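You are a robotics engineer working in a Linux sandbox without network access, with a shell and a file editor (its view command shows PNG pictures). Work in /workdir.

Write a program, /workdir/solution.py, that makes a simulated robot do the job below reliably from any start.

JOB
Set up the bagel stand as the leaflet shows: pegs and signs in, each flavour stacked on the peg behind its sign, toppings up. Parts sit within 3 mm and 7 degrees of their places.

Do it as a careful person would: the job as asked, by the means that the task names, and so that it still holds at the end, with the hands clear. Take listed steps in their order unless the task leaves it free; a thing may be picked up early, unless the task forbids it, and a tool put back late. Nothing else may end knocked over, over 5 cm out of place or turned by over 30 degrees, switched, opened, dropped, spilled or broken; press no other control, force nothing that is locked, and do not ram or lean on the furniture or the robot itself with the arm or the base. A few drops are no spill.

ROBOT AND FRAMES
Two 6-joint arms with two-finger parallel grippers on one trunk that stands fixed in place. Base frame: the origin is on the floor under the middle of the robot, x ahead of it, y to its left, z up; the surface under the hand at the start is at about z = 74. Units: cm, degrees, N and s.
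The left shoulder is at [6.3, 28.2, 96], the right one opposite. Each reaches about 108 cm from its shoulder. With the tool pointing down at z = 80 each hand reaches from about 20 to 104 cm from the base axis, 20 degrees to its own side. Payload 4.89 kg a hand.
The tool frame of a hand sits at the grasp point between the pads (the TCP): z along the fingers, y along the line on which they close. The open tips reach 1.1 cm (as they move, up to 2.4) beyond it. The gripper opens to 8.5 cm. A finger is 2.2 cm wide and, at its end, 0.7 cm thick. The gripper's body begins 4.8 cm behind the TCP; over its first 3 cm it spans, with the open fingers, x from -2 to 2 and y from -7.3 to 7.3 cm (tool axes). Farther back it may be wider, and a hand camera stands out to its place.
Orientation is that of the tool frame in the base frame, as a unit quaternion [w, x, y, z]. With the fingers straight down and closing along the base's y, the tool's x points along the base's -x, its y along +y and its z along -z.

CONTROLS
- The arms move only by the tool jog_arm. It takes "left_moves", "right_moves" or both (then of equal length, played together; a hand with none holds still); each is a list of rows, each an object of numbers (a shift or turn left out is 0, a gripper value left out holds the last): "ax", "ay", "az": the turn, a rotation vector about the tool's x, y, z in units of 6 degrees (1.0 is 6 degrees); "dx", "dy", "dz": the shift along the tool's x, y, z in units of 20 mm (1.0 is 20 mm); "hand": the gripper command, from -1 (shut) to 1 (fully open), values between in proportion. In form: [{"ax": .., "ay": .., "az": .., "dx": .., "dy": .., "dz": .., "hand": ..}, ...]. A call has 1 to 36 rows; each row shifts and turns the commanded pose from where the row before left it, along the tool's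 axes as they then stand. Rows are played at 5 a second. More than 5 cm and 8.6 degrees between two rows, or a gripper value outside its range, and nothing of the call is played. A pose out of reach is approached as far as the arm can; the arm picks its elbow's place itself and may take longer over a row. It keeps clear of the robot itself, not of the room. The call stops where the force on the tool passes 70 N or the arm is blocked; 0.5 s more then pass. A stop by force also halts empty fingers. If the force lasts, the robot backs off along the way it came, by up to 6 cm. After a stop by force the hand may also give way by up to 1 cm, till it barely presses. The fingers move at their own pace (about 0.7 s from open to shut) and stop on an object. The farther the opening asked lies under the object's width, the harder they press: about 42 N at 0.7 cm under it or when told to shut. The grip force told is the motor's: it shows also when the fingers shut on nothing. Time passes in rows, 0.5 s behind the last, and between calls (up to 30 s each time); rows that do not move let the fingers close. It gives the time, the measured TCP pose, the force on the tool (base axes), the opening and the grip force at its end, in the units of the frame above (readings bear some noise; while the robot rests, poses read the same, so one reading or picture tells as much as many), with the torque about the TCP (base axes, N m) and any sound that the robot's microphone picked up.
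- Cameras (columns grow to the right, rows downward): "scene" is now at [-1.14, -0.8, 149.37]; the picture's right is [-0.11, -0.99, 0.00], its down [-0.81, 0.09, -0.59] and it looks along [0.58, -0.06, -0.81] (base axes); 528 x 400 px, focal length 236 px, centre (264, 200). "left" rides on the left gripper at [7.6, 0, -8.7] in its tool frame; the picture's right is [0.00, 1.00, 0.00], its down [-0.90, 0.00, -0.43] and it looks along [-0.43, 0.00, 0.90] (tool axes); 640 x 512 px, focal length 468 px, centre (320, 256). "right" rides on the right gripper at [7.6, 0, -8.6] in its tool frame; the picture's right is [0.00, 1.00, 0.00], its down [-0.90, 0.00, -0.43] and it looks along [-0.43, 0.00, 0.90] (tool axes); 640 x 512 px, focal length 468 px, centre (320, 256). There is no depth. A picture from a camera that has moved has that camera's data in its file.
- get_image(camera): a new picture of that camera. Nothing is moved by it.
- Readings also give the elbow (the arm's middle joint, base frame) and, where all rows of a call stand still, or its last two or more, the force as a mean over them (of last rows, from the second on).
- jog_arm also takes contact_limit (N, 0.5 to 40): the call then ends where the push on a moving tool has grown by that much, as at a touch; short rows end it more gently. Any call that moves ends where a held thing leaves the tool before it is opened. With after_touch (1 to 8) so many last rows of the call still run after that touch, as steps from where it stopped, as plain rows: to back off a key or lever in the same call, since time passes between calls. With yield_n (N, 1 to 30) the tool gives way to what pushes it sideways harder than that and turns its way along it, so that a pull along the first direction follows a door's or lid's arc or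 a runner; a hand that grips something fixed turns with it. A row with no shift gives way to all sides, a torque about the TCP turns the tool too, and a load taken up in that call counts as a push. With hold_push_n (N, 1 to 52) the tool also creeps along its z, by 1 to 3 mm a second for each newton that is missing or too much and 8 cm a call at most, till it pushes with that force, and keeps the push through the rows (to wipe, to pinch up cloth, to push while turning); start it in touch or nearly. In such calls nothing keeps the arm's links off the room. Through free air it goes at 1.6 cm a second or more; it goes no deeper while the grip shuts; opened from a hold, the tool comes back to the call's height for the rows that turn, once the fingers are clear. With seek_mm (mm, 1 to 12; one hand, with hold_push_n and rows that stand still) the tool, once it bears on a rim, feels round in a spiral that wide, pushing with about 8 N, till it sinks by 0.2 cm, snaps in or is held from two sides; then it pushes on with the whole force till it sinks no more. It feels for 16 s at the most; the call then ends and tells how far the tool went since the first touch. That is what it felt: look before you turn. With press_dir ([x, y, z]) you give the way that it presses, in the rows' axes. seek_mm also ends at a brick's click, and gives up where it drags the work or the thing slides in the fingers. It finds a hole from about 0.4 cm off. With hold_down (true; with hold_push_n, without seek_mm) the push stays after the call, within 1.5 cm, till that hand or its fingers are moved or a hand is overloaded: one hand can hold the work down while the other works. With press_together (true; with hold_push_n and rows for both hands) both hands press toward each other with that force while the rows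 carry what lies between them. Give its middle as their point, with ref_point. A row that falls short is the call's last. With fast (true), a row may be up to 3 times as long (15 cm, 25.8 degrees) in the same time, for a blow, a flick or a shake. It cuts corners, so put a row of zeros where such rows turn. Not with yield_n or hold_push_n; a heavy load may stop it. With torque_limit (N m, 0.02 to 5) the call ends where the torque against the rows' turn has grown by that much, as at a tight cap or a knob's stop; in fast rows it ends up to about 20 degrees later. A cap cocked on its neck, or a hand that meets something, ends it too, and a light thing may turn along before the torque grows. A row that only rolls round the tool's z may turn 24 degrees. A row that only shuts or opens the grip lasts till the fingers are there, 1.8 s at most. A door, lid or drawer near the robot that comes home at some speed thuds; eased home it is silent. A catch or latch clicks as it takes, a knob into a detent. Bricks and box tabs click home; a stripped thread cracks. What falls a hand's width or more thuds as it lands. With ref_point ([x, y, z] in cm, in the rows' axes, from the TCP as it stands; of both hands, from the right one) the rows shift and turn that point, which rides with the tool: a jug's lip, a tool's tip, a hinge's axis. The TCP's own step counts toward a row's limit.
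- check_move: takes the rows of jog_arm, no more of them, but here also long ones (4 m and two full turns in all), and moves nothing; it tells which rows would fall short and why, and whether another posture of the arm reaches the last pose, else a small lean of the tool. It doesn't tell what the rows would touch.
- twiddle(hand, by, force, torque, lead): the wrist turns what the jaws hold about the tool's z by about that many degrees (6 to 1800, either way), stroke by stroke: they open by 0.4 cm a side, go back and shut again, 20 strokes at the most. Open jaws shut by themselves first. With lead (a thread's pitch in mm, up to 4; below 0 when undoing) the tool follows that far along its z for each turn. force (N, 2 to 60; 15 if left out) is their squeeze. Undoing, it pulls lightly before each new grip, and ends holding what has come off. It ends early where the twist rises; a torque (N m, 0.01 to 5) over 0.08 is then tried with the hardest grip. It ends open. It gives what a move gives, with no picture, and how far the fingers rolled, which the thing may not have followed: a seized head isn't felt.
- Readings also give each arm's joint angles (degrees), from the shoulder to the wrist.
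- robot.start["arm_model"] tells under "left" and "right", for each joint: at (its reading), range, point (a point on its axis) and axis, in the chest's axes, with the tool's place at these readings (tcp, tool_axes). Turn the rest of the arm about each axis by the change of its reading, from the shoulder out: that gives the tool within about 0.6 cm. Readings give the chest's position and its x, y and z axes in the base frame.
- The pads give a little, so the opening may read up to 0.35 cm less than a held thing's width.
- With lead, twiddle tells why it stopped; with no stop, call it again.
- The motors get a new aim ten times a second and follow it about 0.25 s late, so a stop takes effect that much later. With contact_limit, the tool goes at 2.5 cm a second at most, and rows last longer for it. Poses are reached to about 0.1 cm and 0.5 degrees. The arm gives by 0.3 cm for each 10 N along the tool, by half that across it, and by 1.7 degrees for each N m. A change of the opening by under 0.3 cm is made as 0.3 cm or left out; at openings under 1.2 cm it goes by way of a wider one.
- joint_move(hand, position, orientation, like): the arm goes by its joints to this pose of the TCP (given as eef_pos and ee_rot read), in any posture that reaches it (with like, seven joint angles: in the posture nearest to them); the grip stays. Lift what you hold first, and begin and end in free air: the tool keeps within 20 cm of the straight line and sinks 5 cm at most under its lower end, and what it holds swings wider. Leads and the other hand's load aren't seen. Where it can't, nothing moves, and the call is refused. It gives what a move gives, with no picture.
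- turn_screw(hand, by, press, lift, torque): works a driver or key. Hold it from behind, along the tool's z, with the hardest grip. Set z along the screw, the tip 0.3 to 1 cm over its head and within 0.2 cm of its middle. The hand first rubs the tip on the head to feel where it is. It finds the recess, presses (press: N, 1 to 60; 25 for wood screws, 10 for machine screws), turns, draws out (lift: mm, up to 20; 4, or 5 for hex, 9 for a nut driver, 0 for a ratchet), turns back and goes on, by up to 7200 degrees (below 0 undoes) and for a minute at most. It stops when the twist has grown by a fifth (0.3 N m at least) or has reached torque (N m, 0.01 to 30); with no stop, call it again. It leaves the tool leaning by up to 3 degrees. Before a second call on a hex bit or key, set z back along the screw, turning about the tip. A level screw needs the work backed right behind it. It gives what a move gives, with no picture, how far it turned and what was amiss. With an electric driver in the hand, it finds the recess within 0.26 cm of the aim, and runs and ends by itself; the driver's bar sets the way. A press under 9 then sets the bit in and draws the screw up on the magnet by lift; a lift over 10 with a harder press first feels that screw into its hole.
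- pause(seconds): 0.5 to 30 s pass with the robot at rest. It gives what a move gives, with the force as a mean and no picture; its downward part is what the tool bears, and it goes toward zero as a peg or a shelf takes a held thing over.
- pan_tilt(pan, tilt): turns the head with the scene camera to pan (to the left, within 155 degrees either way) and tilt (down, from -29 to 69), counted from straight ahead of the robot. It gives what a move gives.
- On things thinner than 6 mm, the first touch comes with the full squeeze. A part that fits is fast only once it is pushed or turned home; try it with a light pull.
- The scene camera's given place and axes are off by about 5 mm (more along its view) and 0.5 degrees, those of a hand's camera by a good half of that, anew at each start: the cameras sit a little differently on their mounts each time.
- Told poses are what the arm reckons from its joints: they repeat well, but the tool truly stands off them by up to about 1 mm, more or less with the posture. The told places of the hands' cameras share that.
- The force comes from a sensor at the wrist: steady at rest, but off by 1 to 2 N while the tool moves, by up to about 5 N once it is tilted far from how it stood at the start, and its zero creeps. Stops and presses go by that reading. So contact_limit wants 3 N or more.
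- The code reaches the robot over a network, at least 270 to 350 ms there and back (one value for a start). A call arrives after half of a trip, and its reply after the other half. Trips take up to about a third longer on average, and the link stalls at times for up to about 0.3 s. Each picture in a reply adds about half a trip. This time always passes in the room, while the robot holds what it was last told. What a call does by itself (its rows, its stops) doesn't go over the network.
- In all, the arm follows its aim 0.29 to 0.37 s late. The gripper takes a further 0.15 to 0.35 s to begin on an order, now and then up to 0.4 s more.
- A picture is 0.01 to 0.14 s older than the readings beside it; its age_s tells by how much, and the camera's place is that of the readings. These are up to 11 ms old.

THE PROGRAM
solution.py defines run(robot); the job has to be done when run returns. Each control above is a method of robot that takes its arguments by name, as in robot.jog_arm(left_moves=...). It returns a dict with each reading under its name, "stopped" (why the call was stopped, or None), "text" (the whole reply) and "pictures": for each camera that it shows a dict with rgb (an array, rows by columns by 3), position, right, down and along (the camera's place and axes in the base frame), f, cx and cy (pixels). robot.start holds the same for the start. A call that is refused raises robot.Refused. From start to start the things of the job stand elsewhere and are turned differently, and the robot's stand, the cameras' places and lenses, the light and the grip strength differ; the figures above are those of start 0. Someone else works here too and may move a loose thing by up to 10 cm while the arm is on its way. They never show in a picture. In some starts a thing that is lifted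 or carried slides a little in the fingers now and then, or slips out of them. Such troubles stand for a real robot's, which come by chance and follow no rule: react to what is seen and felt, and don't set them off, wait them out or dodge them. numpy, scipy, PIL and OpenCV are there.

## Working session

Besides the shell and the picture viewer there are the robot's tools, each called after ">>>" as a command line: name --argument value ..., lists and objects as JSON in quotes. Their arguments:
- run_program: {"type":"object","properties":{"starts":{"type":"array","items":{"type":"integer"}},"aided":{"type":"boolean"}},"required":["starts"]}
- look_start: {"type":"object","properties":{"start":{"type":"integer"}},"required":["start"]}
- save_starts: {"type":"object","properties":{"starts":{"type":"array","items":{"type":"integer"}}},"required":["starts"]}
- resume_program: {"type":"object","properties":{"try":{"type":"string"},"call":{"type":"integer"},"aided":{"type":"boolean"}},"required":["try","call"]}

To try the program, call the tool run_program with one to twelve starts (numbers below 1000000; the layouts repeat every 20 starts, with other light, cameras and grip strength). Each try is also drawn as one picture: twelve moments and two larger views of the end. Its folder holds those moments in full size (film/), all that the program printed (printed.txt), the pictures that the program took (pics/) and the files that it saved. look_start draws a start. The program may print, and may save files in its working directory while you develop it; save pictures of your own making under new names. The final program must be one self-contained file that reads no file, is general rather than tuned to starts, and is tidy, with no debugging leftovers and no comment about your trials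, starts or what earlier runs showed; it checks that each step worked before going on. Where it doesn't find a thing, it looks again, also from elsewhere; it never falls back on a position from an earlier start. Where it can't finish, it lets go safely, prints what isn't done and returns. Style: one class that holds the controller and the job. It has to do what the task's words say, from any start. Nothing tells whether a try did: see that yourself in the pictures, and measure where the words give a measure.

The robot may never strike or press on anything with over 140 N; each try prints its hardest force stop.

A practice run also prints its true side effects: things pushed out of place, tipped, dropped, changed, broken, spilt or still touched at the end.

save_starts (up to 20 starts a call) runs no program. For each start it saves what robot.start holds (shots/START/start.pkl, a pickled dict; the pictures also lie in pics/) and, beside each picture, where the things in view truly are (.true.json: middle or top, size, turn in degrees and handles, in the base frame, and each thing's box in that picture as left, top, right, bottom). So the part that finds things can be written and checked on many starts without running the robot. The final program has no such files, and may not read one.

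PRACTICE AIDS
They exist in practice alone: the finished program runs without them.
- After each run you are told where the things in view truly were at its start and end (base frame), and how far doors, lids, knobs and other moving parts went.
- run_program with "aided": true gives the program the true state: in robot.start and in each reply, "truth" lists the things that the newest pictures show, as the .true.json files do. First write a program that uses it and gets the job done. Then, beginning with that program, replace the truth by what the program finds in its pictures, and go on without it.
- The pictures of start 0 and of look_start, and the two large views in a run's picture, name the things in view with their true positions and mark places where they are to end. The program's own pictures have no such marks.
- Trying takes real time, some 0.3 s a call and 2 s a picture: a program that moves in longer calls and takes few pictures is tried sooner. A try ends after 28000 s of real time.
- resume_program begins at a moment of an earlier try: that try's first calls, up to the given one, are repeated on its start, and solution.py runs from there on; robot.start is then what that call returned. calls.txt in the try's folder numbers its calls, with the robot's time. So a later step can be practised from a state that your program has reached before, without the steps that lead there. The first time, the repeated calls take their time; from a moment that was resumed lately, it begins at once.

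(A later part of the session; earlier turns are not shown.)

```bash
cd /workdir; cat src/e_plan.py
```

```text
    # ------------------------------------------------------------------ planning

    def grasps(self, part):
        """Ways to take a part: pairs of tool pose and the part's width between the pads."""
        position, rotation = part.pose
        if part.form == 'sign':
            pinches = [(rotation @ self.turn(spin * Z), 1.4, part.size[0]) for spin in (0, 180)]
            pinches += [(rotation @ self.turn(spin * Y), 0.0, part.size[2]) for spin in (90, -90)]
        else:
            level = np.degrees(np.arctan2(-rotation[2, 0], rotation[2, 1])) if abs(rotation[2, 2]) < 0.999 else 0
            ends, along = ((0, 180), part.size[2] / 2 - 1.8) if part.form == 'peg' else ((0,), 0.0)
            pinches = [(rotation @ self.turn((level + spin) * Z) @ self.turn(end * X), along, part.size[0])
                       for spin in range(0, 360, 5 * len(ends) + 5) for end in ends]
        handling = HANDLING[part.form]
        bottom = position[2] - self.half_height(part, rotation)
        pitches = self.turn(np.arange(0, 360, 12 if part.form == 'bagel' else 15)[:, None] * X) @ -np.array([Y, X, Z])
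        for frame, along, width in pinches:
            point = position + along * frame[:, 2]
            room = point[2] - bottom - handling.gap
            for tool in frame @ pitches:
                slant, steep = abs(tool[2, 0]), -tool[2, 2]
                if steep > 0.45 and abs(tool[2, 1]) < 0.6:
                    # A slanted finger has only its lower corner beside a flat part.
                    side = 1.1 if slant < 0.1 else min(1.1, room / (steep + slant))
                    depth = min(handling.depth, (room - side * slant) / steep)
                    touch = np.array([(side - 1.1) * np.sign(tool[2, 0]), 0, self.tip(width) - depth])
                    yield (point - tool @ touch, tool), width

    def effort(self, hand, poses, opening, things):
        """How awkward each of some tool poses is; infinite where it is blocked or out of reach."""
        positions, rotations = (np.array(column) for column in zip(*poses))
        balls = self.body(opening)
        tight = self.clearance(hand, (positions, rotations), balls, things)
        roomy = np.min([self.clearance(hand, (positions - back * rotations[..., 2] + 0.45 * Z, rotations), balls, things)
                        for back in (0, 1.5, 3, 5.5)], 0)
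        _, stretch, roll = self.wrist(hand, (positions, rotations))
        lean = np.degrees(np.arccos(np.clip(-rotations[:, 2, 2], -1, 1)))
        cost = (12 * np.maximum(0.6 - roomy, 0) + (roll / 130) ** 2 + lean / 35 + 3 * np.maximum(-rotations[:, 2, 0], 0)
                + 0.01 * stretch + 0.4 * np.maximum(stretch - 75, 0) + 0.2 * np.maximum(32 - stretch, 0))
        return np.where((tight > -0.15) & (roomy > 0.05) & (stretch < 80.5) & (roll < 168) & (lean < 64), cost, np.inf)

    def seat_pose(self, seat, turn=np.eye(3)):
        return self.chain(self.base.pose, (seat.position, turn))

    def seatings(self, part, hold, seat):
        """Ways to put a held part into its seat: pairs of cost and tool pose. A bagel that would
        have to be dropped the last bit of its way costs more, for it may bounce off centre."""
        turns = self.turn(np.arange(0, 360, 180 if part.form == 'sign' else 10)[:, None] * Z)
        if part.form == 'peg':
            turns = turns @ self.turn(180 * (hold[0] @ hold[1][:, 2] > 0) * X)
        tools = [self.tool_at(seat, turn, hold) for turn in turns]
        drop = self.chain(tools[0], hold)[0][2] - self.seat_pose(seat)[0][2]
        return [(12 * min(drop, 1) + 4 * (part.form == 'sign' and index), tool) for index, tool in enumerate(tools)]

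    def tool_at(self, seat, turn, hold):
        """Where the tool lets go of a part: at its seat or, if a peg would meet the palm, higher."""
        tool = self.chain(self.seat_pose(seat, turn), self.invert(hold))
        if seat.peg_top is None or tool[1][2, 2] > -0.9:
            return tool
        return self.raised(tool, max(0.0, self.base.pose[0][2] + seat.peg_top - 4.45 - tool[0][2]))

    def free_spot(self, part):
        """A clear place on the table near a part, among the other things."""
        fixtures = [thing for thing in self.things if thing.form in ('box', 'tray')]
        corners = np.vstack([thing.pose[0] + self.contours[thing.kind][0] @ thing.pose[1].T for thing in fixtures])
        low, high = corners.min(0) + 4, corners.max(0) - 4
        spots = np.mgrid[max(low[0], 32):min(high[0], 72):1.5, low[1]:high[1]:1.5, TABLE + 0.5:TABLE + 1]
        spots = spots.reshape(3, -1).T
        room = np.min([self.distance(thing, spots) for thing in self.others(part)], 0)
        merit = np.minimum(room, 10) - 0.06 * np.linalg.norm(spots - part.pose[0], axis=1)
        return spots[(merit + self.random.normal(0, 0.3, len(spots))).argmax()]

    def restings(self, part, hold, spot, opening):
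        """Ways to lay a held part down at a spot: pairs of cost and tool pose. A bagel is let go so
        that it tips over toppings up, if the hand can turn it that far."""
        pitches = np.arange(-55, 56, 5)
        ups = np.array([(self.tool(0, pitch) @ hold[1])[2] for pitch in pitches])
        if part.form == 'bagel':
            costs = np.where(ups[:, 2] > 0.3, 3 * (1 - ups[:, 2]), 12 + 5 * ups[:, 2])
        else:
            costs = 10 * (np.abs(ups[:, 2]) if part.form == 'peg' else np.hypot(ups[:, 0], ups[:, 2]))
        options, balls = [], self.body(opening)
        for yaw in range(0, 360, 30):
            rotation = self.tool(yaw, pitches[costs.argmin()])
            position = spot - rotation @ hold[0]
            position[2] = TABLE + 0.15 + max(self.half_height(part, rotation @ hold[1]) - rotation[2] @ hold[0],
                                             (balls[:, 3] - balls[:, :3] @ rotation[2]).max())
            options.append((costs.min(), (position, rotation)))
        return options

    def plans(self, part, seat):
        """Ways to bring a part to its seat or, with no seat, to a free spot; the easiest first."""
        others, plans = self.others(part), []
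        grasps = list(self.grasps(part))
        spot = None if seat else self.free_spot(part)
        for hand, width in itertools.product(SIDES, sorted({width for _, width in grasps})):
            picks = [tool for tool, across in grasps if across == width]
            opening = width + HANDLING[part.form].spare
            endings = {}
            for pick, cost in zip(picks, self.effort(hand, picks, opening, others)):
                if not np.isfinite(cost):
                    continue
                hold = self.chain(self.invert(pick), part.pose)
                axes = hold[1] if part.form == 'sign' else hold[1][:, 2]
                style = tuple(np.round(np.r_[hold[0], axes.ravel()], 2))
                if style not in endings:
                    extras, goals = zip(*(self.seatings(part, hold, seat) if seat
                                          else self.restings(part, hold, spot, opening)))
                    endings[style] = (goals, self.effort(hand, goals, opening, others) + extras,
                                      np.array([self.split(hand, goal)[6] for goal in goals]))
                goals, costs, yaws = endings[style]
                tries = sum(np.linalg.norm(pick[0] - old[0]) < 2 and np.trace(pick[1].T @ old[1]) > 2.8
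                            for old in self.picks)
                costs = (costs + cost + np.abs(yaws - self.split(hand, pick)[6]) / 300
                         + 0.5 * self.arms[hand].parked + 1.5 * tries)
                goal = goals[costs.argmin()]
                if np.isfinite(costs.min()):
                    plans.append(Record(cost=costs.min(), hand=hand, width=width, opening=opening, hold=hold, seat=seat,
                                        pick=pick, goal=goal, turn=self.base.pose[1].T @ goal[1] @ hold[1]))
        return sorted(plans, key=lambda plan: plan.cost)

    def choose(self, part, seat):
        """The easiest plan that the arm can carry out; a part that is awkward to take goes aside first."""
        for target in (seat, None):
            for plan in self.plans(part, target)[:14]:
                self.use(plan.hand)
                above = self.backed(plan.pick, 8)
                if self.reachable(plan.hand, [above, plan.pick, above, self.raised(plan.goal, 8), plan.goal]):
                    self.picks.append(plan.pick)
                    return plan
        raise RuntimeError('there is no way to take the %s' % part.kind)

    def detour(self, part, seat):
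        """Corners that keep a carried part from passing over the other pegs and their stacks."""
        x, y, _ = self.chain(self.invert(self.base.pose), part.pose)[0]
        goal = seat.position[0]
        if part.form != 'sign':
            corners = [(goal, SOCKET_Y + 7 * np.sign(y - SOCKET_Y))]
        elif y < SLOT_Y + 1:
            corners = []
        else:
            end = 18 * np.sign(x + goal if y > 8 else x)
            corners = [(end, 9)] * bool(y > 8) + [(end, -9), (goal, -9)]
        return [self.chain(self.base.pose, (np.array([*corner, 0]), np.eye(3)))[0][:2] for corner in corners]
```

```bash
cd /workdir; cat src/f_job.py; cat dev/hook.py; cat build.sh
```

```text
    # ------------------------------------------------------------------ handling

    def approach(self, part, plan):
        """Brings the open fingers round a part, looking on the way; false if it has been moved."""
        hand, standoff = plan.hand, HANDLING[part.form].standoff
        planned = part.pose[0]
        for back in (standoff + 6, standoff, 0):
            goal = self.backed(self.chain(part.pose, self.invert(plan.hold)), back)
            if back > standoff:
                self.travel(hand, goal, opening=plan.opening)
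            elif back:
                self.move(hand, goal, step=2.0)
            elif self.move(hand, goal, step=0.5, contact_limit=5) and self.miss(hand, goal)[0] > 0.4:
                self.move(hand, self.backed(goal, standoff + 4), step=2.0)
                self.things = self.others(part)
                raise RuntimeError('the fingers met something on their way to the %s' % part.kind)
            view = self.look(hand)
            if self.shown(part, view) < 0.25:
                continue
            spin = 2.0 * (part.form == 'sign' or abs(part.pose[1][2, 2]) < 0.5)
            rating, pose = self.match(part, [view], (0.4, 0.4, 0, 0, 0, spin), least=0.3)
            slack = 1.0 if back else 0.5
            there = rating > (0.55 if part.form == 'bagel' else 0.3)
            if there:
                part.pose = pose
            if not there or np.linalg.norm(pose[0] - planned) > slack:
                self.move(hand, self.backed(goal, standoff + 6 - back), step=2.0)
                if not there:
                    self.things = self.others(part)
                return False
            planned = pose[0]
            if part.form == 'bagel' and back:
                before = part.pose[1], len(self.things)
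                if back > standoff:
                    self.note_bagels(view)
                else:
                    self.find_top(part, [view])
                if part.pose[1] is not before[0] or len(self.things) > before[1]:
                    return False
        return True

    def take(self, part, plan):
        """Closes the fingers on a part, gently if it is a bagel, and lifts it clear."""
        hand = plan.hand
        if part.form == 'bagel':
            for opening in (5.25, 5.1, 4.95, 4.8):
                if self.grip(hand, opening) > 2.5 or opening < 4.9:
                    break
                self.grip(hand, opening + 0.45)
        else:
            self.grip(hand, 0.0 if part.form == 'peg' else plan.width - 0.55)
        self.things = self.others(part)
        part.hold = self.chain(self.invert(self.pose(hand)), part.pose)
        part.hold[0][1] = plan.hold[0][1]
        part.home, part.support = (part.pose, part.support), None
        self.arms[hand].load = part
        start = self.arms[hand].aim
        if self.holding(hand):
            self.move(hand, self.raised(start, 2.6), step=0.8)
        if not self.holding(hand):
            raise RuntimeError('the %s did not come along' % part.kind)
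        part.pose = self.chain(self.pose(hand), part.hold)

    def check_hold(self, hand, view, disturbed):
        """Measures how far the carried part has slid in the fingers and, if it was disturbed, how
        it has turned."""
        part, tool = self.arms[hand].load, self.pose(hand)
        part.pose = self.chain(tool, part.hold)
        sideways = tool[1][:, 1] * [1, 1, 0] / np.hypot(*tool[1][:2, 1])
        frame = np.transpose([np.cross(sideways, Z), sideways, Z])
        play, pivot = (0.3, 4.0) if disturbed else (0.06, 0.3)
        rating, pose = self.match(part, [view], (play, 0.05, 0.6, 0.3, pivot, 0.3), frame, least=0.3)
        if rating > 0.4:
            part.pose, part.hold = pose, self.chain(self.invert(tool), pose)
        elif not self.holding(hand):
            raise RuntimeError('the %s slipped out' % part.kind)

    def insert(self, plan):
        """Carries the part to its seat and lowers it in; false if it would not go in."""
        hand, seat = plan.hand, plan.seat
        part = self.arms[hand].load
        mouth = BASE_TOP if seat.peg_top is None else seat.peg_top
        height = mouth + 0.9 + part.size[2] / 2 - seat.position[2]

        def hover():
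            return self.raised(self.chain(self.seat_pose(seat, plan.turn), self.invert(part.hold)), height)

        def gap():
            return (self.chain(self.pose(hand), part.hold)[0] - self.seat_pose(seat)[0])[2]

        self.travel(hand, hover(), corners=self.detour(part, seat))
        for attempt in range(4):
            view = self.look(hand)
            self.check_hold(hand, view, attempt > 1)
            if not self.check_base(view):
                self.refind_base(hand)
                self.travel(hand, hover())
                continue
            self.settle(hand, hover())
            goal = self.tool_at(seat, plan.turn, part.hold)
            if part.form == 'bagel':
                self.move(hand, goal, step=0.5, contact_limit=5)
                if gap() < height - 2.4:
                    if self.miss(hand, goal)[0] > 0.1:
                        self.move(hand, goal, step=0.5, contact_limit=4)
                    return True
            else:
                self.move(hand, self.raised(goal, -0.1), step=0.3, contact_limit=16 if part.form == 'peg' else 10)
                if gap() > 0.8 and self.holding(hand):
                    down = self.pose(hand)[1].T @ -Z
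                    self.jog(hand, [{'dz': 0.0} for _ in range(3)], hold_push_n=8, seek_mm=4, press_dir=down.tolist())
                    self.arms[hand].aim = self.pose(hand)
                if gap() < 0.8:
                    return True
            self.move(hand, self.raised(self.pose(hand), height - gap()), step=1.0)
            if not self.holding(hand):
                raise RuntimeError('the %s slipped out' % part.kind)
            self.settle(hand, hover())
        return False

    def let_go(self, hand, opening):
        """Opens the fingers and draws the hand back."""
        part, self.arms[hand].load = self.arms[hand].load, None
        part.pose = self.chain(self.pose(hand), part.hold)
        self.grip(hand, opening)
        start = self.arms[hand].aim
        self.move(hand, self.backed(start, 2), step=1.0)
        self.move(hand, self.backed(start, 8))

    def lay_down(self, hand, goal=None):
        """Sets the carried part down on the table, at a free spot if no pose is given."""
        part = self.arms[hand].load
        opening = self.reply[hand + '_grip_width'] + HANDLING[part.form].spare
        if goal is None:
            part.pose = self.chain(self.pose(hand), part.hold)
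            goals = [option[1] for option in self.restings(part, part.hold, self.free_spot(part), opening)]
            goal = goals[self.effort(hand, goals, opening, self.things).argmin()]
        self.travel(hand, self.raised(goal, 2))
        self.move(hand, goal, step=0.5, contact_limit=5)
        self.let_go(hand, opening)

    def seated(self, seat, view):
        """Checks in a picture that a seat is filled, and notes the part if it is."""
        part = self.thing(seat.kind, self.seat_pose(seat))
        part.support, part.placed = self.base, True
        rating, pose = self.match(part, [view], (0.15, 0.15, 0.25, 1.5, 1.5, 1.0), least=0.35)
        if rating > 0.55 and np.linalg.norm(pose[0] - part.pose[0]) < 0.6:
            seat.part = part
            self.things.append(part)
        return seat.part is not None

    def verify(self, seat, hand=None):
        """Looks whether a seat is filled: from where a hand is, then from two more sides."""
        if hand and self.seated(seat, self.look(hand)):
            return True
        position = self.seat_pose(seat)[0]
        hand = hand or self.hand_for(position)
        front = self.angles(self.turn((90 - self.bearing(hand, position)) * Z) @ self.base.pose[1])[2]
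        swing = front if abs(front) < 140 else front - 180 * np.sign(front)
        for change, lean in ((-15, 30), (20, 18)):
            view = self.view(hand, position, 27, swing + change, lean)
            if not self.check_base(view):
                self.refind_base(hand)
            elif self.seated(seat, view):
                return True
        return False

    # ------------------------------------------------------------------ the job

    def seats(self):
        """The places on the base, in the leaflet's order."""
        pegs, bagels, signs = [], [], []
        for column, (peg, flavour, count) in enumerate(COLUMNS):
            x, foot, length = (column - 1) * PITCH, BASE_TOP - HOLE_DEPTH, KINDS[peg][1][2]
            under = Record(kind=peg, position=np.array([x, SOCKET_Y, foot + length / 2]),
                           peg_top=None, under=None, part=None)
            pegs.append(under)
            for layer in range(count):
                under = Record(kind=flavour + ' bagel', position=np.array([x, SOCKET_Y, BASE_TOP + 1 + 2 * layer]),
                               peg_top=foot + length, under=under, part=None)
                bagels.append(under)
            signs.append(Record(kind=flavour + ' sign', position=np.array([x, SLOT_Y, foot + 2.3]),
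                                peg_top=None, under=None, part=None))
        return pegs + bagels + signs

    def recover(self, seat, part, hand):
        """After a part has been lost: is it in its seat, back where it came from, or elsewhere?"""
        near = part.pose[0]
        if np.linalg.norm((near - self.seat_pose(seat)[0])[:2]) < 5 and self.verify(seat):
            return
        home, support = getattr(part, 'home', (part.pose, part.support))
        if support is not None and np.linalg.norm((near - home[0])[:2]) < 5:
            self.note_fixtures([self.overview(*support.pose[0][:2])])
            self.note_rack(support)
            loose = sum(thing.kind == part.kind for thing in self.things)
            if loose >= sum(other.kind == part.kind for other in self.seats()):
                return
        self.search(part.kind, near)

    def attempt(self, seat):
        """One go at filling a seat. It may end with the part only moved to a better place."""
        loose = [thing for thing in self.things if thing.kind == seat.kind and not thing.placed]
        part = loose[0] if loose else self.search(seat.kind, None)
        if part is None:
            raise LookupError('it was not found')
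        hand = None
        try:
            plan = self.choose(part, seat)
            hand = plan.hand
            if self.approach(part, plan):
                self.take(part, plan)
                if plan.seat and self.insert(plan):
                    self.let_go(hand, plan.opening)
                    if self.verify(seat, hand):
                        return
                else:
                    self.lay_down(hand, None if plan.seat else plan.goal)
                    if self.inspect(part.kind, part.pose[0]):
                        return
        except (RuntimeError, self.robot.Refused) as trouble:
            print('%s: %s' % (seat.kind, trouble))
            self.free_hands()
        if all(thing is not part for thing in self.things):
            self.recover(seat, part, hand)

    def free_hands(self):
        """Sets down what a hand still holds, and lifts the hand clear."""
        for hand, arm in self.arms.items():
            if arm.load and self.holding(hand):
                try:
                    self.lay_down(hand)
                except RuntimeError as trouble:
                    print(trouble)
            if arm.load:
                self.let_go(hand, min(8.5, arm.load.size[0] + 1.5))

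    def fill(self, seat):
        for _ in range(9):
            try:
                self.attempt(seat)
            except LookupError as trouble:
                return print('%s: %s' % (seat.kind, trouble))
            except (RuntimeError, self.robot.Refused) as trouble:
                print('%s: %s' % (seat.kind, trouble))
            if seat.part:
                return

    def review(self, seats):
        """Looks once more at the signs and at the top of each stack, and forgets what is not there."""
        for seat in reversed(seats):
            if seat.part and not any(other.under is seat and other.part for other in seats):
                self.things, seat.part = self.others(seat.part), None
                self.verify(seat, self.hand_for(self.base.pose[0]))

    def work(self):
        seats = self.seats()
        try:
            self.survey()
            for _ in range(2):
                for seat in seats:
                    if not seat.part and (seat.under is None or seat.under.part):
                        self.fill(seat)
                self.review(seats)
                if all(seat.part for seat in seats):
                    break
        except (RuntimeError, self.robot.Refused) as trouble:
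            print(trouble)
            self.free_hands()
        for hand in SIDES:
            try:
                self.park(hand)
            except (RuntimeError, self.robot.Refused) as trouble:
                print(trouble)
        missing = [seat.kind for seat in seats if not seat.part]
        print('Not in place: ' + ', '.join(missing) if missing else 'The bagel stand is set up.')


def run(robot):
    BagelStand(robot).work()


# ======================= development harness (not part of the final program)
import pickle, copy, sys, time, traceback
np.set_printoptions(suppress=True, linewidth=200, precision=2)
FAULT = {}
#FAULTS#
class Rec:
    def __init__(s, robot):
        s.r = robot; s.start = robot.start; s.Refused = robot.Refused; s.n = 0; s.clock = robot.start['clock']; s.f = open('trace.txt', 'w'); s.truth = None; s.pics = 0
    def say(s, *a):
        print('%4d %6.1f' % (s.n, s.clock), *a, file=s.f, flush=True)
    def __getattr__(s, name):
        def call(**kw):
            s.n += 1
            try: r = getattr(s.r, name)(**kw)
            except s.Refused as e:
                s.say('  REFUSED', name, e); raise
            s.clock = r.get('clock', s.clock)
            if name == 'get_image': s.truth = r.get('truth'); s.pics += 1; s.pic = {k: v for k, v in r['pictures'][kw['camera']].items() if k != 'rgb'}
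            if name == 'check_move' and 'fall short' in r['text']: s.say('  unreachable', r['text'][:200])
            if name == 'jog_arm':
                h = 'left' if 'left_moves' in kw else 'right'
                s.say('    jog', h[0], len(kw[h + '_moves']), np.array(r[h + '_eef_pos']), 'w', r[h + '_grip_width'], r[h + '_finger_force'], 'F', np.array(r[h + '_ft_force']),
                      {k: v for k, v in kw.items() if 'moves' not in k} or '', r['stopped'] or '', r.get('sound') or r.get('sounds') or '')
            return r
        return call
def stack():
    f = sys._getframe(2); o = []
    while f:
        if f.f_code.co_name in BagelStand.__dict__ and f.f_code.co_qualname.startswith('BagelStand'): o.append(f.f_code.co_name)
        f = f.f_back
    return '<'.join(o[:3])
class Dev(BagelStand):
    def __init__(s, robot):
        s.log = []; s.counts = {}; super().__init__(robot)
    def look(s, hand):
        v = super().look(hand); v.i = len(s.log); v.truth = s.robot.truth
        s.log.append(dict(h=hand, tag=stack(), n=s.robot.n, k=s.robot.pics, pic=s.robot.pic, truth=v.truth,
                          last={k: x for k, x in s.reply.items() if k not in ('pictures', 'truth', 'arm_model')},
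                          state=copy.deepcopy((s.arms, s.things, s.base))))
        s.robot.say('  look', v.i, hand, stack()); return v
    def err(s, kind, pose, truth):
        c = [t for t in truth or [] if t['name'].endswith(kind)]
        if not c: return ''
        t = min(c, key=lambda t: np.linalg.norm(pose[0] - t['centre']))
        return 'err %s tilt %s' % (pose[0] - t['centre'], t.get('tilt'))
    def match(s, thing, views, *a, **k):
        r, p = super().match(thing, views, *a, **k); w = stack()
        if not w.startswith('note_'):
            s.robot.say('    match', thing.kind, w.split('<')[0], '%.2f' % r, 'moved', p[0] - thing.pose[0], s.angles(p[1] @ thing.pose[1].T).round(1), s.err(thing.kind, p, views[-1].truth))
        return r, p
    def find_top(s, part, views):
        c, side = s.surface(part, s.facing(part, views)); d = np.nan_to_num(s.speckle(c)); before = part.pose[1]
        super().find_top(part, views)
        s.robot.say('    top', part.kind, 'p93 %.3f' % np.percentile(d, 93), 'seen %.2f' % np.isfinite(c).mean(), 'halves %.0f %.0f' % (d[:len(d) // 2].sum(), d[len(d) // 2:].sum()), 'z', part.pose[1][:, 2], 'FLIPPED' * (before is not part.pose[1]))
    def survey(s):
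        super().survey()
        for h, a in s.arms.items(): s.robot.say('arm', h, a.offset, a.camera_shift, s.angles(a.camera_turn), a.white)
        T = [t for e in s.log for t in e['truth'] or []]
        for t in s.things: s.robot.say('thing', t.kind, t.pose[0], '%.1f' % s.angles(t.pose[1])[2], s.err(t.kind, t.pose, T))
        if len(s.things) != 21: print('survey found', len(s.things))
    def attempt(s, seat):
        s.robot.say('ATTEMPT', seat.kind, seat.position); s.seat = seat; s.counts['attempts'] = s.counts.get('attempts', 0) + 1
        super().attempt(seat)
    def choose(s, part, seat):
        p = super().choose(part, seat)
        s.robot.say('  plan', p.hand, '%.2f' % p.cost, 'seat' if p.seat else 'ASIDE', s.split(p.hand, p.pick), s.split(p.hand, p.goal)); return p
    def inspect(s, kind, position):
        p = super().inspect(kind, position)
        s.robot.say('  inspect', kind, position, '->', p and (p.pose[0], p.pose[1][2], s.err(kind, p.pose, s.robot.truth))); return p
    def detect(s, kind, views, hidden=(), tumbled=False, near=None):
        f = super().detect(kind, views, hidden, tumbled, near)
        if tumbled or 'bagel' not in kind: s.robot.say('    detect', kind, [v.i for v in views], *['%.2f %s' % (r, p[0].round(1)) for r, p in f[:3]])
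        return f
    def insert(s, plan):
        part = s.arms[plan.hand].load; n = s.counts[part.kind] = s.counts.get(part.kind, 0) + 1
        if (part.kind, n) in FAULT:
            x, y, z, roll = FAULT[part.kind, n]; h = plan.hand
            p = s.chain(s.base.pose, (np.array([x, y, 0.]), np.eye(3)))[0]; p[2] = z
            R = s.pose(h)[1]; R = R @ s.turn(roll * Y)
            s.travel(h, (p - R @ part.hold[0], R)); s.robot.say('  FAULT drop'); s.grip(h, 8.5); s.robot.pause(seconds=1)
            part.pose = s.chain(s.pose(h), part.hold)
            raise RuntimeError('the %s was dropped on purpose' % part.kind)
        return super().insert(plan)
def run(robot):
    r = Rec(robot); s = Dev(r); t = time.process_time()
    global print
    import builtins
    def print(*a, **k):
        builtins.print(*a, **k)
        if 'file' not in k: r.say('PRINT', *a)
    try: s.work()
    except Exception: print(traceback.format_exc())
    finally:
        pickle.dump(s.log, open('log.pkl', 'wb'))
        print('clock %.0f cpu %.0f calls %d pics %d attempts %d' % (r.clock, time.process_time() - t, r.n, r.pics, s.counts.get('attempts', 0)))
#!/bin/bash
# build.sh [dev [python line]]
cd /workdir
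cat src/[a-f]_*.py > solution.py
if [ "$1" = dev ]; then python3 - "$2" <<'P'
import sys
open('/workdir/solution.py','a').write(open('/workdir/dev/hook.py').read().replace('#FAULTS#',sys.argv[1]))
P
fi
python3 -c "import ast;ast.parse(open('/workdir/solution.py').read())"
```

```bash
cd /workdir; ./build.sh dev; cat dev/sum.py; cat dev/tr.sh; cat dev/rp.py; ls runs
```

```text
import pickle,sys,glob,re,numpy as np
np.set_printoptions(suppress=True,linewidth=200,precision=2)
COL={'flax':-1,'sesame':0,'beetroot':1}
for d in sorted(glob.glob(f'/workdir/runs/{sys.argv[1]}*')):
    T=open(d+'/trace.txt').read().split('\n'); L=pickle.load(open(d+'/log.pkl','rb'))
    print('==',d.split('/')[-1],' | '.join(l.split()[0]+' '+l.split('PRINT')[1].strip()[:110] for l in T if 'PRINT' in l))
    mins={}
    for l in T:
        m=re.search(r'match (.*) (approach|check_hold|check_base|seated) (\d\.\d\d)',l)
        if m and float(m[3])>.02: mins.setdefault(m[2][-4:]+'-'+m[1].split()[-1][:3],[]).append(float(m[3]))
    print('   min',' '.join(f'{k}:{min(v):.2f}' for k,v in sorted(mins.items())),'seeks',[l.split()[0] for l in T if 'seek_mm' in l],'maxgrip',max([float(m[2]) for l in T for m in [re.search(r'\] w ([45]\.\d+) (\d+\.\d+)',l)] if m and float(m[2])<12]+[0]))
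    tr=[e['truth'] for e in L if e['truth']]
    if not tr: continue
    b=[t for u in tr for t in u if 'base' in t['name']]; moved=np.subtract(b[-1]['centre'],b[0]['centre']); b=b[-1]; a=np.radians(b['yaw']); R=np.array([[np.cos(a),-np.sin(a)],[np.sin(a),np.cos(a)]])
    fin={}
    for u in tr:
        for t in u:
            if 'base' in t['name']: continue
            l=R.T@np.subtract(t['centre'],b['centre'])[:2]; c=round(l[0]/8.8); k=t['name'].split()[1]
            e=l-[c*8.8,-4.4 if k=='sign' else 2]
            if np.linalg.norm(e)<1 and abs(c)<2:
                z=t['centre'][2]; key=(k[0],c,round((z-77.6)/2) if k=='bagel' else 0); fin[key]=(np.linalg.norm(e),t['tilt'],z)
    print('   base moved',moved,' '.join(f"{k[0]}{k[1]+1}{k[2] if k[0]=='b' else ''}:{v[0]*100:.0f}"+(f"/{v[1]}" if v[1] else '') for k,v in sorted(fin.items()) if k[2]<(4 if k[1]==0 else 3)))
#!/bin/bash
# tr.sh run from to [grep -v pattern]
awk -v a=$2 -v b=$3 '$1>=a && $1<=b {$2="";print}' /workdir/runs/$1/trace.txt | grep -v "${4:-zzzz}" | sed -e 's/stopped in row/STOP/; s/the force on the tool changed.*/touch/; s/; the commanded pose.*//; s/, .press_dir.*]}//; s/<attempt<fill//' | cut -c1-${W:-170}
from vt import *
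import glob,copy
from PIL import Image
class Run:
    def __init__(s,name):
        s.d=f'/workdir/runs/{name}'; s.name=name; s.log=pickle.load(open(s.d+'/log.pkl','rb'))
        s.files=sorted((f for f in glob.glob(s.d+'/pics/*.png') if not os.path.basename(f).startswith('000_')),key=lambda f:int(os.path.basename(f).split('_')[0]))
        s.start=s.log[0]['last']; s.S=BagelStand(s)
    def get_image(s,camera): return {'pictures':{camera:s.pic}}
    def V(s,i,state=None):
        e=s.log[i]; s.pic=dict(e['pic'],rgb=np.array(Image.open(s.files[e['k']-1]).convert('RGB'))); S=s.S; S.reply=e['last']
        if state is not False: S.arms,S.things,S.base=copy.deepcopy(s.log[i if state is None else state]['state'])
        v=S.look(e['h']); v.rgb=s.pic['rgb']; v.truth=e['truth']; v.i=i; return v
    def tagged(s,tag): return [i for i,e in enumerate(s.log) if e['tag'].startswith(tag)]
def runs(*pats): return [Run(os.path.basename(d)) for p in pats for d in sorted(glob.glob(f'/workdir/runs/{p}*')) if os.path.exists(d+'/trace.txt')]
def true(v,kind,p):
    c=[t for t in v.truth or [] if t['name'].endswith(kind)]
    return min(c,key=lambda t:np.linalg.norm(p-t['centre'])) if c else None
if __name__=='__main__':
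    ims=[]
    for a in sys.argv[2:]:
        r,idx=a.split(':'); R=Run(r)
        for i in map(int,idx.split(',')):
            v=R.V(i); S=R.S; it=[(t.kind,t.pose) for t in S.parts()]
            for h,a in S.arms.items():
                if a.load: it.append((a.load.kind,S.chain(S.pose(h),a.load.hold)))
            ims.append(draw(S,v,it if os.environ.get('D','1')=='1' else []))
    sheet(ims,float(sys.argv[1]))
002_start1
003_start0
004_start0
004_start2
004_start3
005_start0
006_start0
007_start1
007_start2
007_start3
007_start4
007_start5
007_start6
008_start4
009_start0
010_start4
011_start4
012_start1
012_start10
012_start11
012_start12
012_start13
012_start7
012_start8
012_start9
013_start0
013_start12
013_start5
013_start9
014_start0
015_start0
016_start1
016_start10
016_start13
016_start7
```

>>> run_program --starts '[1,7]' --aided true

```text
start 1: the program ran to its end; ended at 692 s after 357 calls; force stops 0; side effects: none; picture: runs/017_start1/film.png
truly, at the start (base frame, cm): marble stand base middle [46.4, -3.2, 75.3], turned -176.0 degrees; short peg middle [68.3, 0.5, 79.2], turned -90.0 degrees; flax sign middle [63.9, -8.5, 76.9], turned -90.0 degrees; flax bagel middle [64.0, 22.3, 75.4], turned -117.0 degrees; flax bagel middle [55.9, 35.3, 75.4], turned -47.0 degrees; flax bagel middle [63.2, -21.4, 75.4], turned 70.0 degrees; long peg middle [68.3, -8.5, 80.2], turned -90.0 degrees; sesame sign middle [63.9, 9.5, 76.9], turned -90.0 degrees; sesame bagel middle [48.5, 30.1, 75.4], turned -92.0 degrees; sesame bagel middle [63.7, 31.5, 75.4], turned -22.0 degrees; sesame bagel middle [55.1, -24.4, 75.4], turned 95.0 degrees; sesame bagel middle [53.6, -33.3, 75.4], turned 165.0 degrees; short peg middle [68.3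, 9.5, 79.2], turned -90.0 degrees; beetroot sign middle [63.9, 0.5, 76.9], turned -90.0 degrees; beetroot bagel middle [56.3, 26.3, 75.4], turned -67.0 degrees; beetroot bagel middle [46.8, -27.3, 75.4], turned 50.0 degrees
truly, at the end (base frame, cm): marble stand base middle [46.4, -3.2, 75.3], turned -176.0 degrees; short peg middle [37.8, -5.9, 79.6], turned -96.0 degrees; flax sign middle [55.0, 1.8, 77.3], turned -176.0 degrees; flax bagel middle [55.4, -4.6, 79.6], turned -113.0 degrees; flax bagel middle [55.5, -4.6, 77.6], turned -51.0 degrees; flax bagel middle [55.5, -4.7, 81.6], turned 145.0 degrees; long peg middle [46.6, -5.3, 80.6], turned -86.0 degrees; sesame sign middle [46.1, 1.1, 77.3], turned -176.0 degrees; sesame bagel middle [46.5, -5.3, 77.6], turned -85.0 degrees; sesame bagel middle [46.5, -5.3, 79.6], turned -21.0 degrees; sesame bagel middle [46.6, -5.2, 83.6], turned 142.0 degrees; sesame bagel middle [46.6, -5.3, 81.6], turned -171.0 degrees; beetroot sign middle [37.4, 0.6, 77.3], turned -176.0 degrees; beetroot bagel middle [37.8, -5.9, 77.6], turned -88.0 degrees; beetroot bagel middle [37.9, -5.8, 81.6], turned 69.0 degrees; beetroot bagel middle [37.9, -5.8, 79.6], turned 117.0 degrees
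The bagel stand is set up.
clock 692 cpu 22 calls 357 pics 116 attempts 19

start 7: the program ran to its end; ended at 1131 s after 566 calls; force stops 0; side effects: none; picture: runs/017_start7/film.png
truly, at the start (base frame, cm): marble stand base middle [44.8, -5.7, 75.3], turned 55.0 degrees; short peg middle [69.9, -7.4, 79.2], turned -96.0 degrees; flax sign middle [64.5, -15.9, 76.9], turned -96.0 degrees; flax bagel middle [59.4, 20.7, 75.4], turned -82.0 degrees; flax bagel middle [45.4, 26.7, 75.4], turned -12.0 degrees; flax bagel middle [66.9, -32.1, 75.4], turned 41.0 degrees; long peg middle [68.9, -16.4, 80.2], turned -96.0 degrees; sesame sign middle [66.4, 2.0, 76.9], turned -96.0 degrees; sesame bagel middle [42.2, 18.3, 75.4], turned -57.0 degrees; sesame bagel middle [54.0, 28.0, 75.4], turned 13.0 degrees; sesame bagel middle [58.3, -30.8, 75.4], turned 66.0 degrees; sesame bagel middle [52.7, -37.8, 75.4], turned 136.0 degrees; short peg middle [70.8, 1.5, 79.2], turned -96.0 degrees; beetroot sign middle [65.5, -7.0, 76.9], turned -96.0 degrees; beetroot bagel middle [50.8, 19.6, 75.4], turned -32.0 degrees; beetroot bagel middle [49.7, -29.3, 75.4], turned 21.0 degrees
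truly, at the end (base frame, cm): marble stand base middle [44.8, -5.7, 75.3], turned 55.0 degrees; short peg middle [48.3, 2.6, 79.6], turned -56.0 degrees; flax sign middle [43.2, -15.5, 77.3], turned 55.0 degrees; flax bagel middle [38.0, -11.6, 77.6], turned -100.0 degrees; flax bagel middle [38.1, -11.7, 79.6], turned -12.0 degrees; flax bagel middle [38.0, -11.6, 81.6], turned 76.0 degrees; long peg middle [49.3, -4.9, 77.2], turned 106.0 degrees; sesame sign middle [48.4, -8.2, 77.3], turned 55.0 degrees; sesame bagel middle [43.5, -4.7, 79.3], turned -26.0 degrees; sesame bagel middle [40.4, -2.9, 77.6], turned 24.0 degrees; sesame bagel middle [43.3, -4.7, 81.4], turned 86.0 degrees; sesame bagel middle [43.2, -4.6, 83.5], turned 176.0 degrees; short peg middle [38.1, -11.7, 79.6], turned -126.0 degrees; beetroot sign middle [53.5, -1.1, 77.3], turned 54.0 degrees; beetroot bagel middle [48.2, 2.5, 77.6], turned -19.0 degrees; beetroot bagel middle [48.2, 2.6, 79.6], turned 71.0 degrees
sesame bagel: the fingers met something on their way to the sesame bagel
sesame bagel: the fingers met something on their way to the sesame bagel
sesame bagel: the sesame bagel slipped out
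The bagel stand is set up.
clock 1131 cpu 39 calls 566 pics 190 attempts 29
```

```bash
cd /workdir; python3 dev/sum.py 017; grep -n "ATTEMPT\|PRINT" runs/017_start7/trace.txt | cut -c1-140
```

```text
== 017_start1 357 The bagel stand is set up. | 357 clock 692 cpu 22 calls 357 pics 116 attempts 19
   min ated-bag:0.61 ated-peg:0.99 ated-sig:1.00 base-bas:0.18 hold-bag:0.47 hold-peg:1.00 hold-sig:0.92 oach-bag:0.77 oach-peg:0.54 oach-sig:0.34 seeks ['309'] maxgrip 6.0
   base moved [0. 0. 0.] b00:18 b01:8 b02:22 b10:11 b11:11 b12:12 b13:6 b20:10 b22:14 p0:8 p1:12 p2:10 s0:13 s1:9/3 s2:9
== 017_start7 303 sesame bagel: the fingers met something on their way to the sesame bagel | 324 sesame bagel: the fingers met something on their way to the sesame bagel | 370 sesame bagel: the sesame bagel slipped out | 566 The bagel stand is set up. | 566 clock 1131 cpu 39 calls 566 pics 190 attempts 29
   min ated-bag:0.21 ated-peg:0.68 ated-sig:0.94 base-bas:0.04 hold-bag:0.57 hold-peg:0.91 hold-sig:0.76 oach-bag:0.11 oach-peg:0.39 oach-sig:0.54 seeks ['517'] maxgrip 5.6
   base moved [0. 0. 0.] b00:20 b01:6 b02:20 b10:25/19 b11:37/14 b12:20/14 b13:6/14 b20:16 b21:6 p0:6 p1:68 p2:11 s0:17 s1:2 s2:10
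79:  34   83.3 ATTEMPT short peg [-8.8  2.   4.3]
91:  42   97.4 ATTEMPT short peg [-8.8  2.   4.3]
103:  50  109.8 ATTEMPT short peg [-8.8  2.   4.3]
109:  54  115.8 ATTEMPT short peg [-8.8  2.   4.3]
134:  72  149.3 ATTEMPT long peg [0.  2.  5.3]
146:  80  163.1 ATTEMPT long peg [0.  2.  5.3]
169:  96  191.8 ATTEMPT short peg [8.8 2.  4.3]
181: 104  205.3 ATTEMPT short peg [8.8 2.  4.3]
193: 112  217.9 ATTEMPT short peg [8.8 2.  4.3]
208: 122  235.0 ATTEMPT short peg [8.8 2.  4.3]
232: 139  267.3 ATTEMPT flax bagel [-8.8  2.   2.3]
259: 158  307.4 ATTEMPT flax bagel [-8.8  2.   4.3]
284: 175  339.8 ATTEMPT flax bagel [-8.8  2.   6.3]
314: 196  380.4 ATTEMPT sesame bagel [0.  2.  2.3]
344: 217  423.2 ATTEMPT sesame bagel [0.  2.  4.3]
410: 257  507.2 ATTEMPT sesame bagel [0.  2.  4.3]
475: 296  591.2 ATTEMPT sesame bagel [0.  2.  4.3]
486: 303  604.6 PRINT sesame bagel: the fingers met something on their way to the sesame bagel
514: 317  636.7 ATTEMPT sesame bagel [0.  2.  4.3]
525: 324  649.6 PRINT sesame bagel: the fingers met something on their way to the sesame bagel
553: 338  681.3 ATTEMPT sesame bagel [0.  2.  4.3]
582: 358  722.9 ATTEMPT sesame bagel [0.  2.  6.3]
599: 370  745.8 PRINT sesame bagel: the sesame bagel slipped out
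622: 383  771.8 ATTEMPT sesame bagel [0.  2.  6.3]
649: 402  811.2 ATTEMPT sesame bagel [0.  2.  8.3]
678: 418  841.0 ATTEMPT sesame bagel [0.  2.  8.3]
702: 434  873.1 ATTEMPT beetroot bagel [8.8 2.  2.3]
759: 464  933.8 ATTEMPT beetroot bagel [8.8 2.  4.3]
786: 482  966.9 ATTEMPT beetroot bagel [8.8 2.  6.3]
815: 503 1007.4 ATTEMPT flax sign [-8.8 -4.4  2. ]
840: 521 1044.1 ATTEMPT sesame sign [ 0.  -4.4  2. ]
864: 538 1078.8 ATTEMPT beetroot sign [ 8.8 -4.4  2. ]
912: 566 1130.6 PRINT The bagel stand is set up.
913: 566 1130.6 PRINT clock 1131 cpu 39 calls 566 pics 190 attempts 29
```

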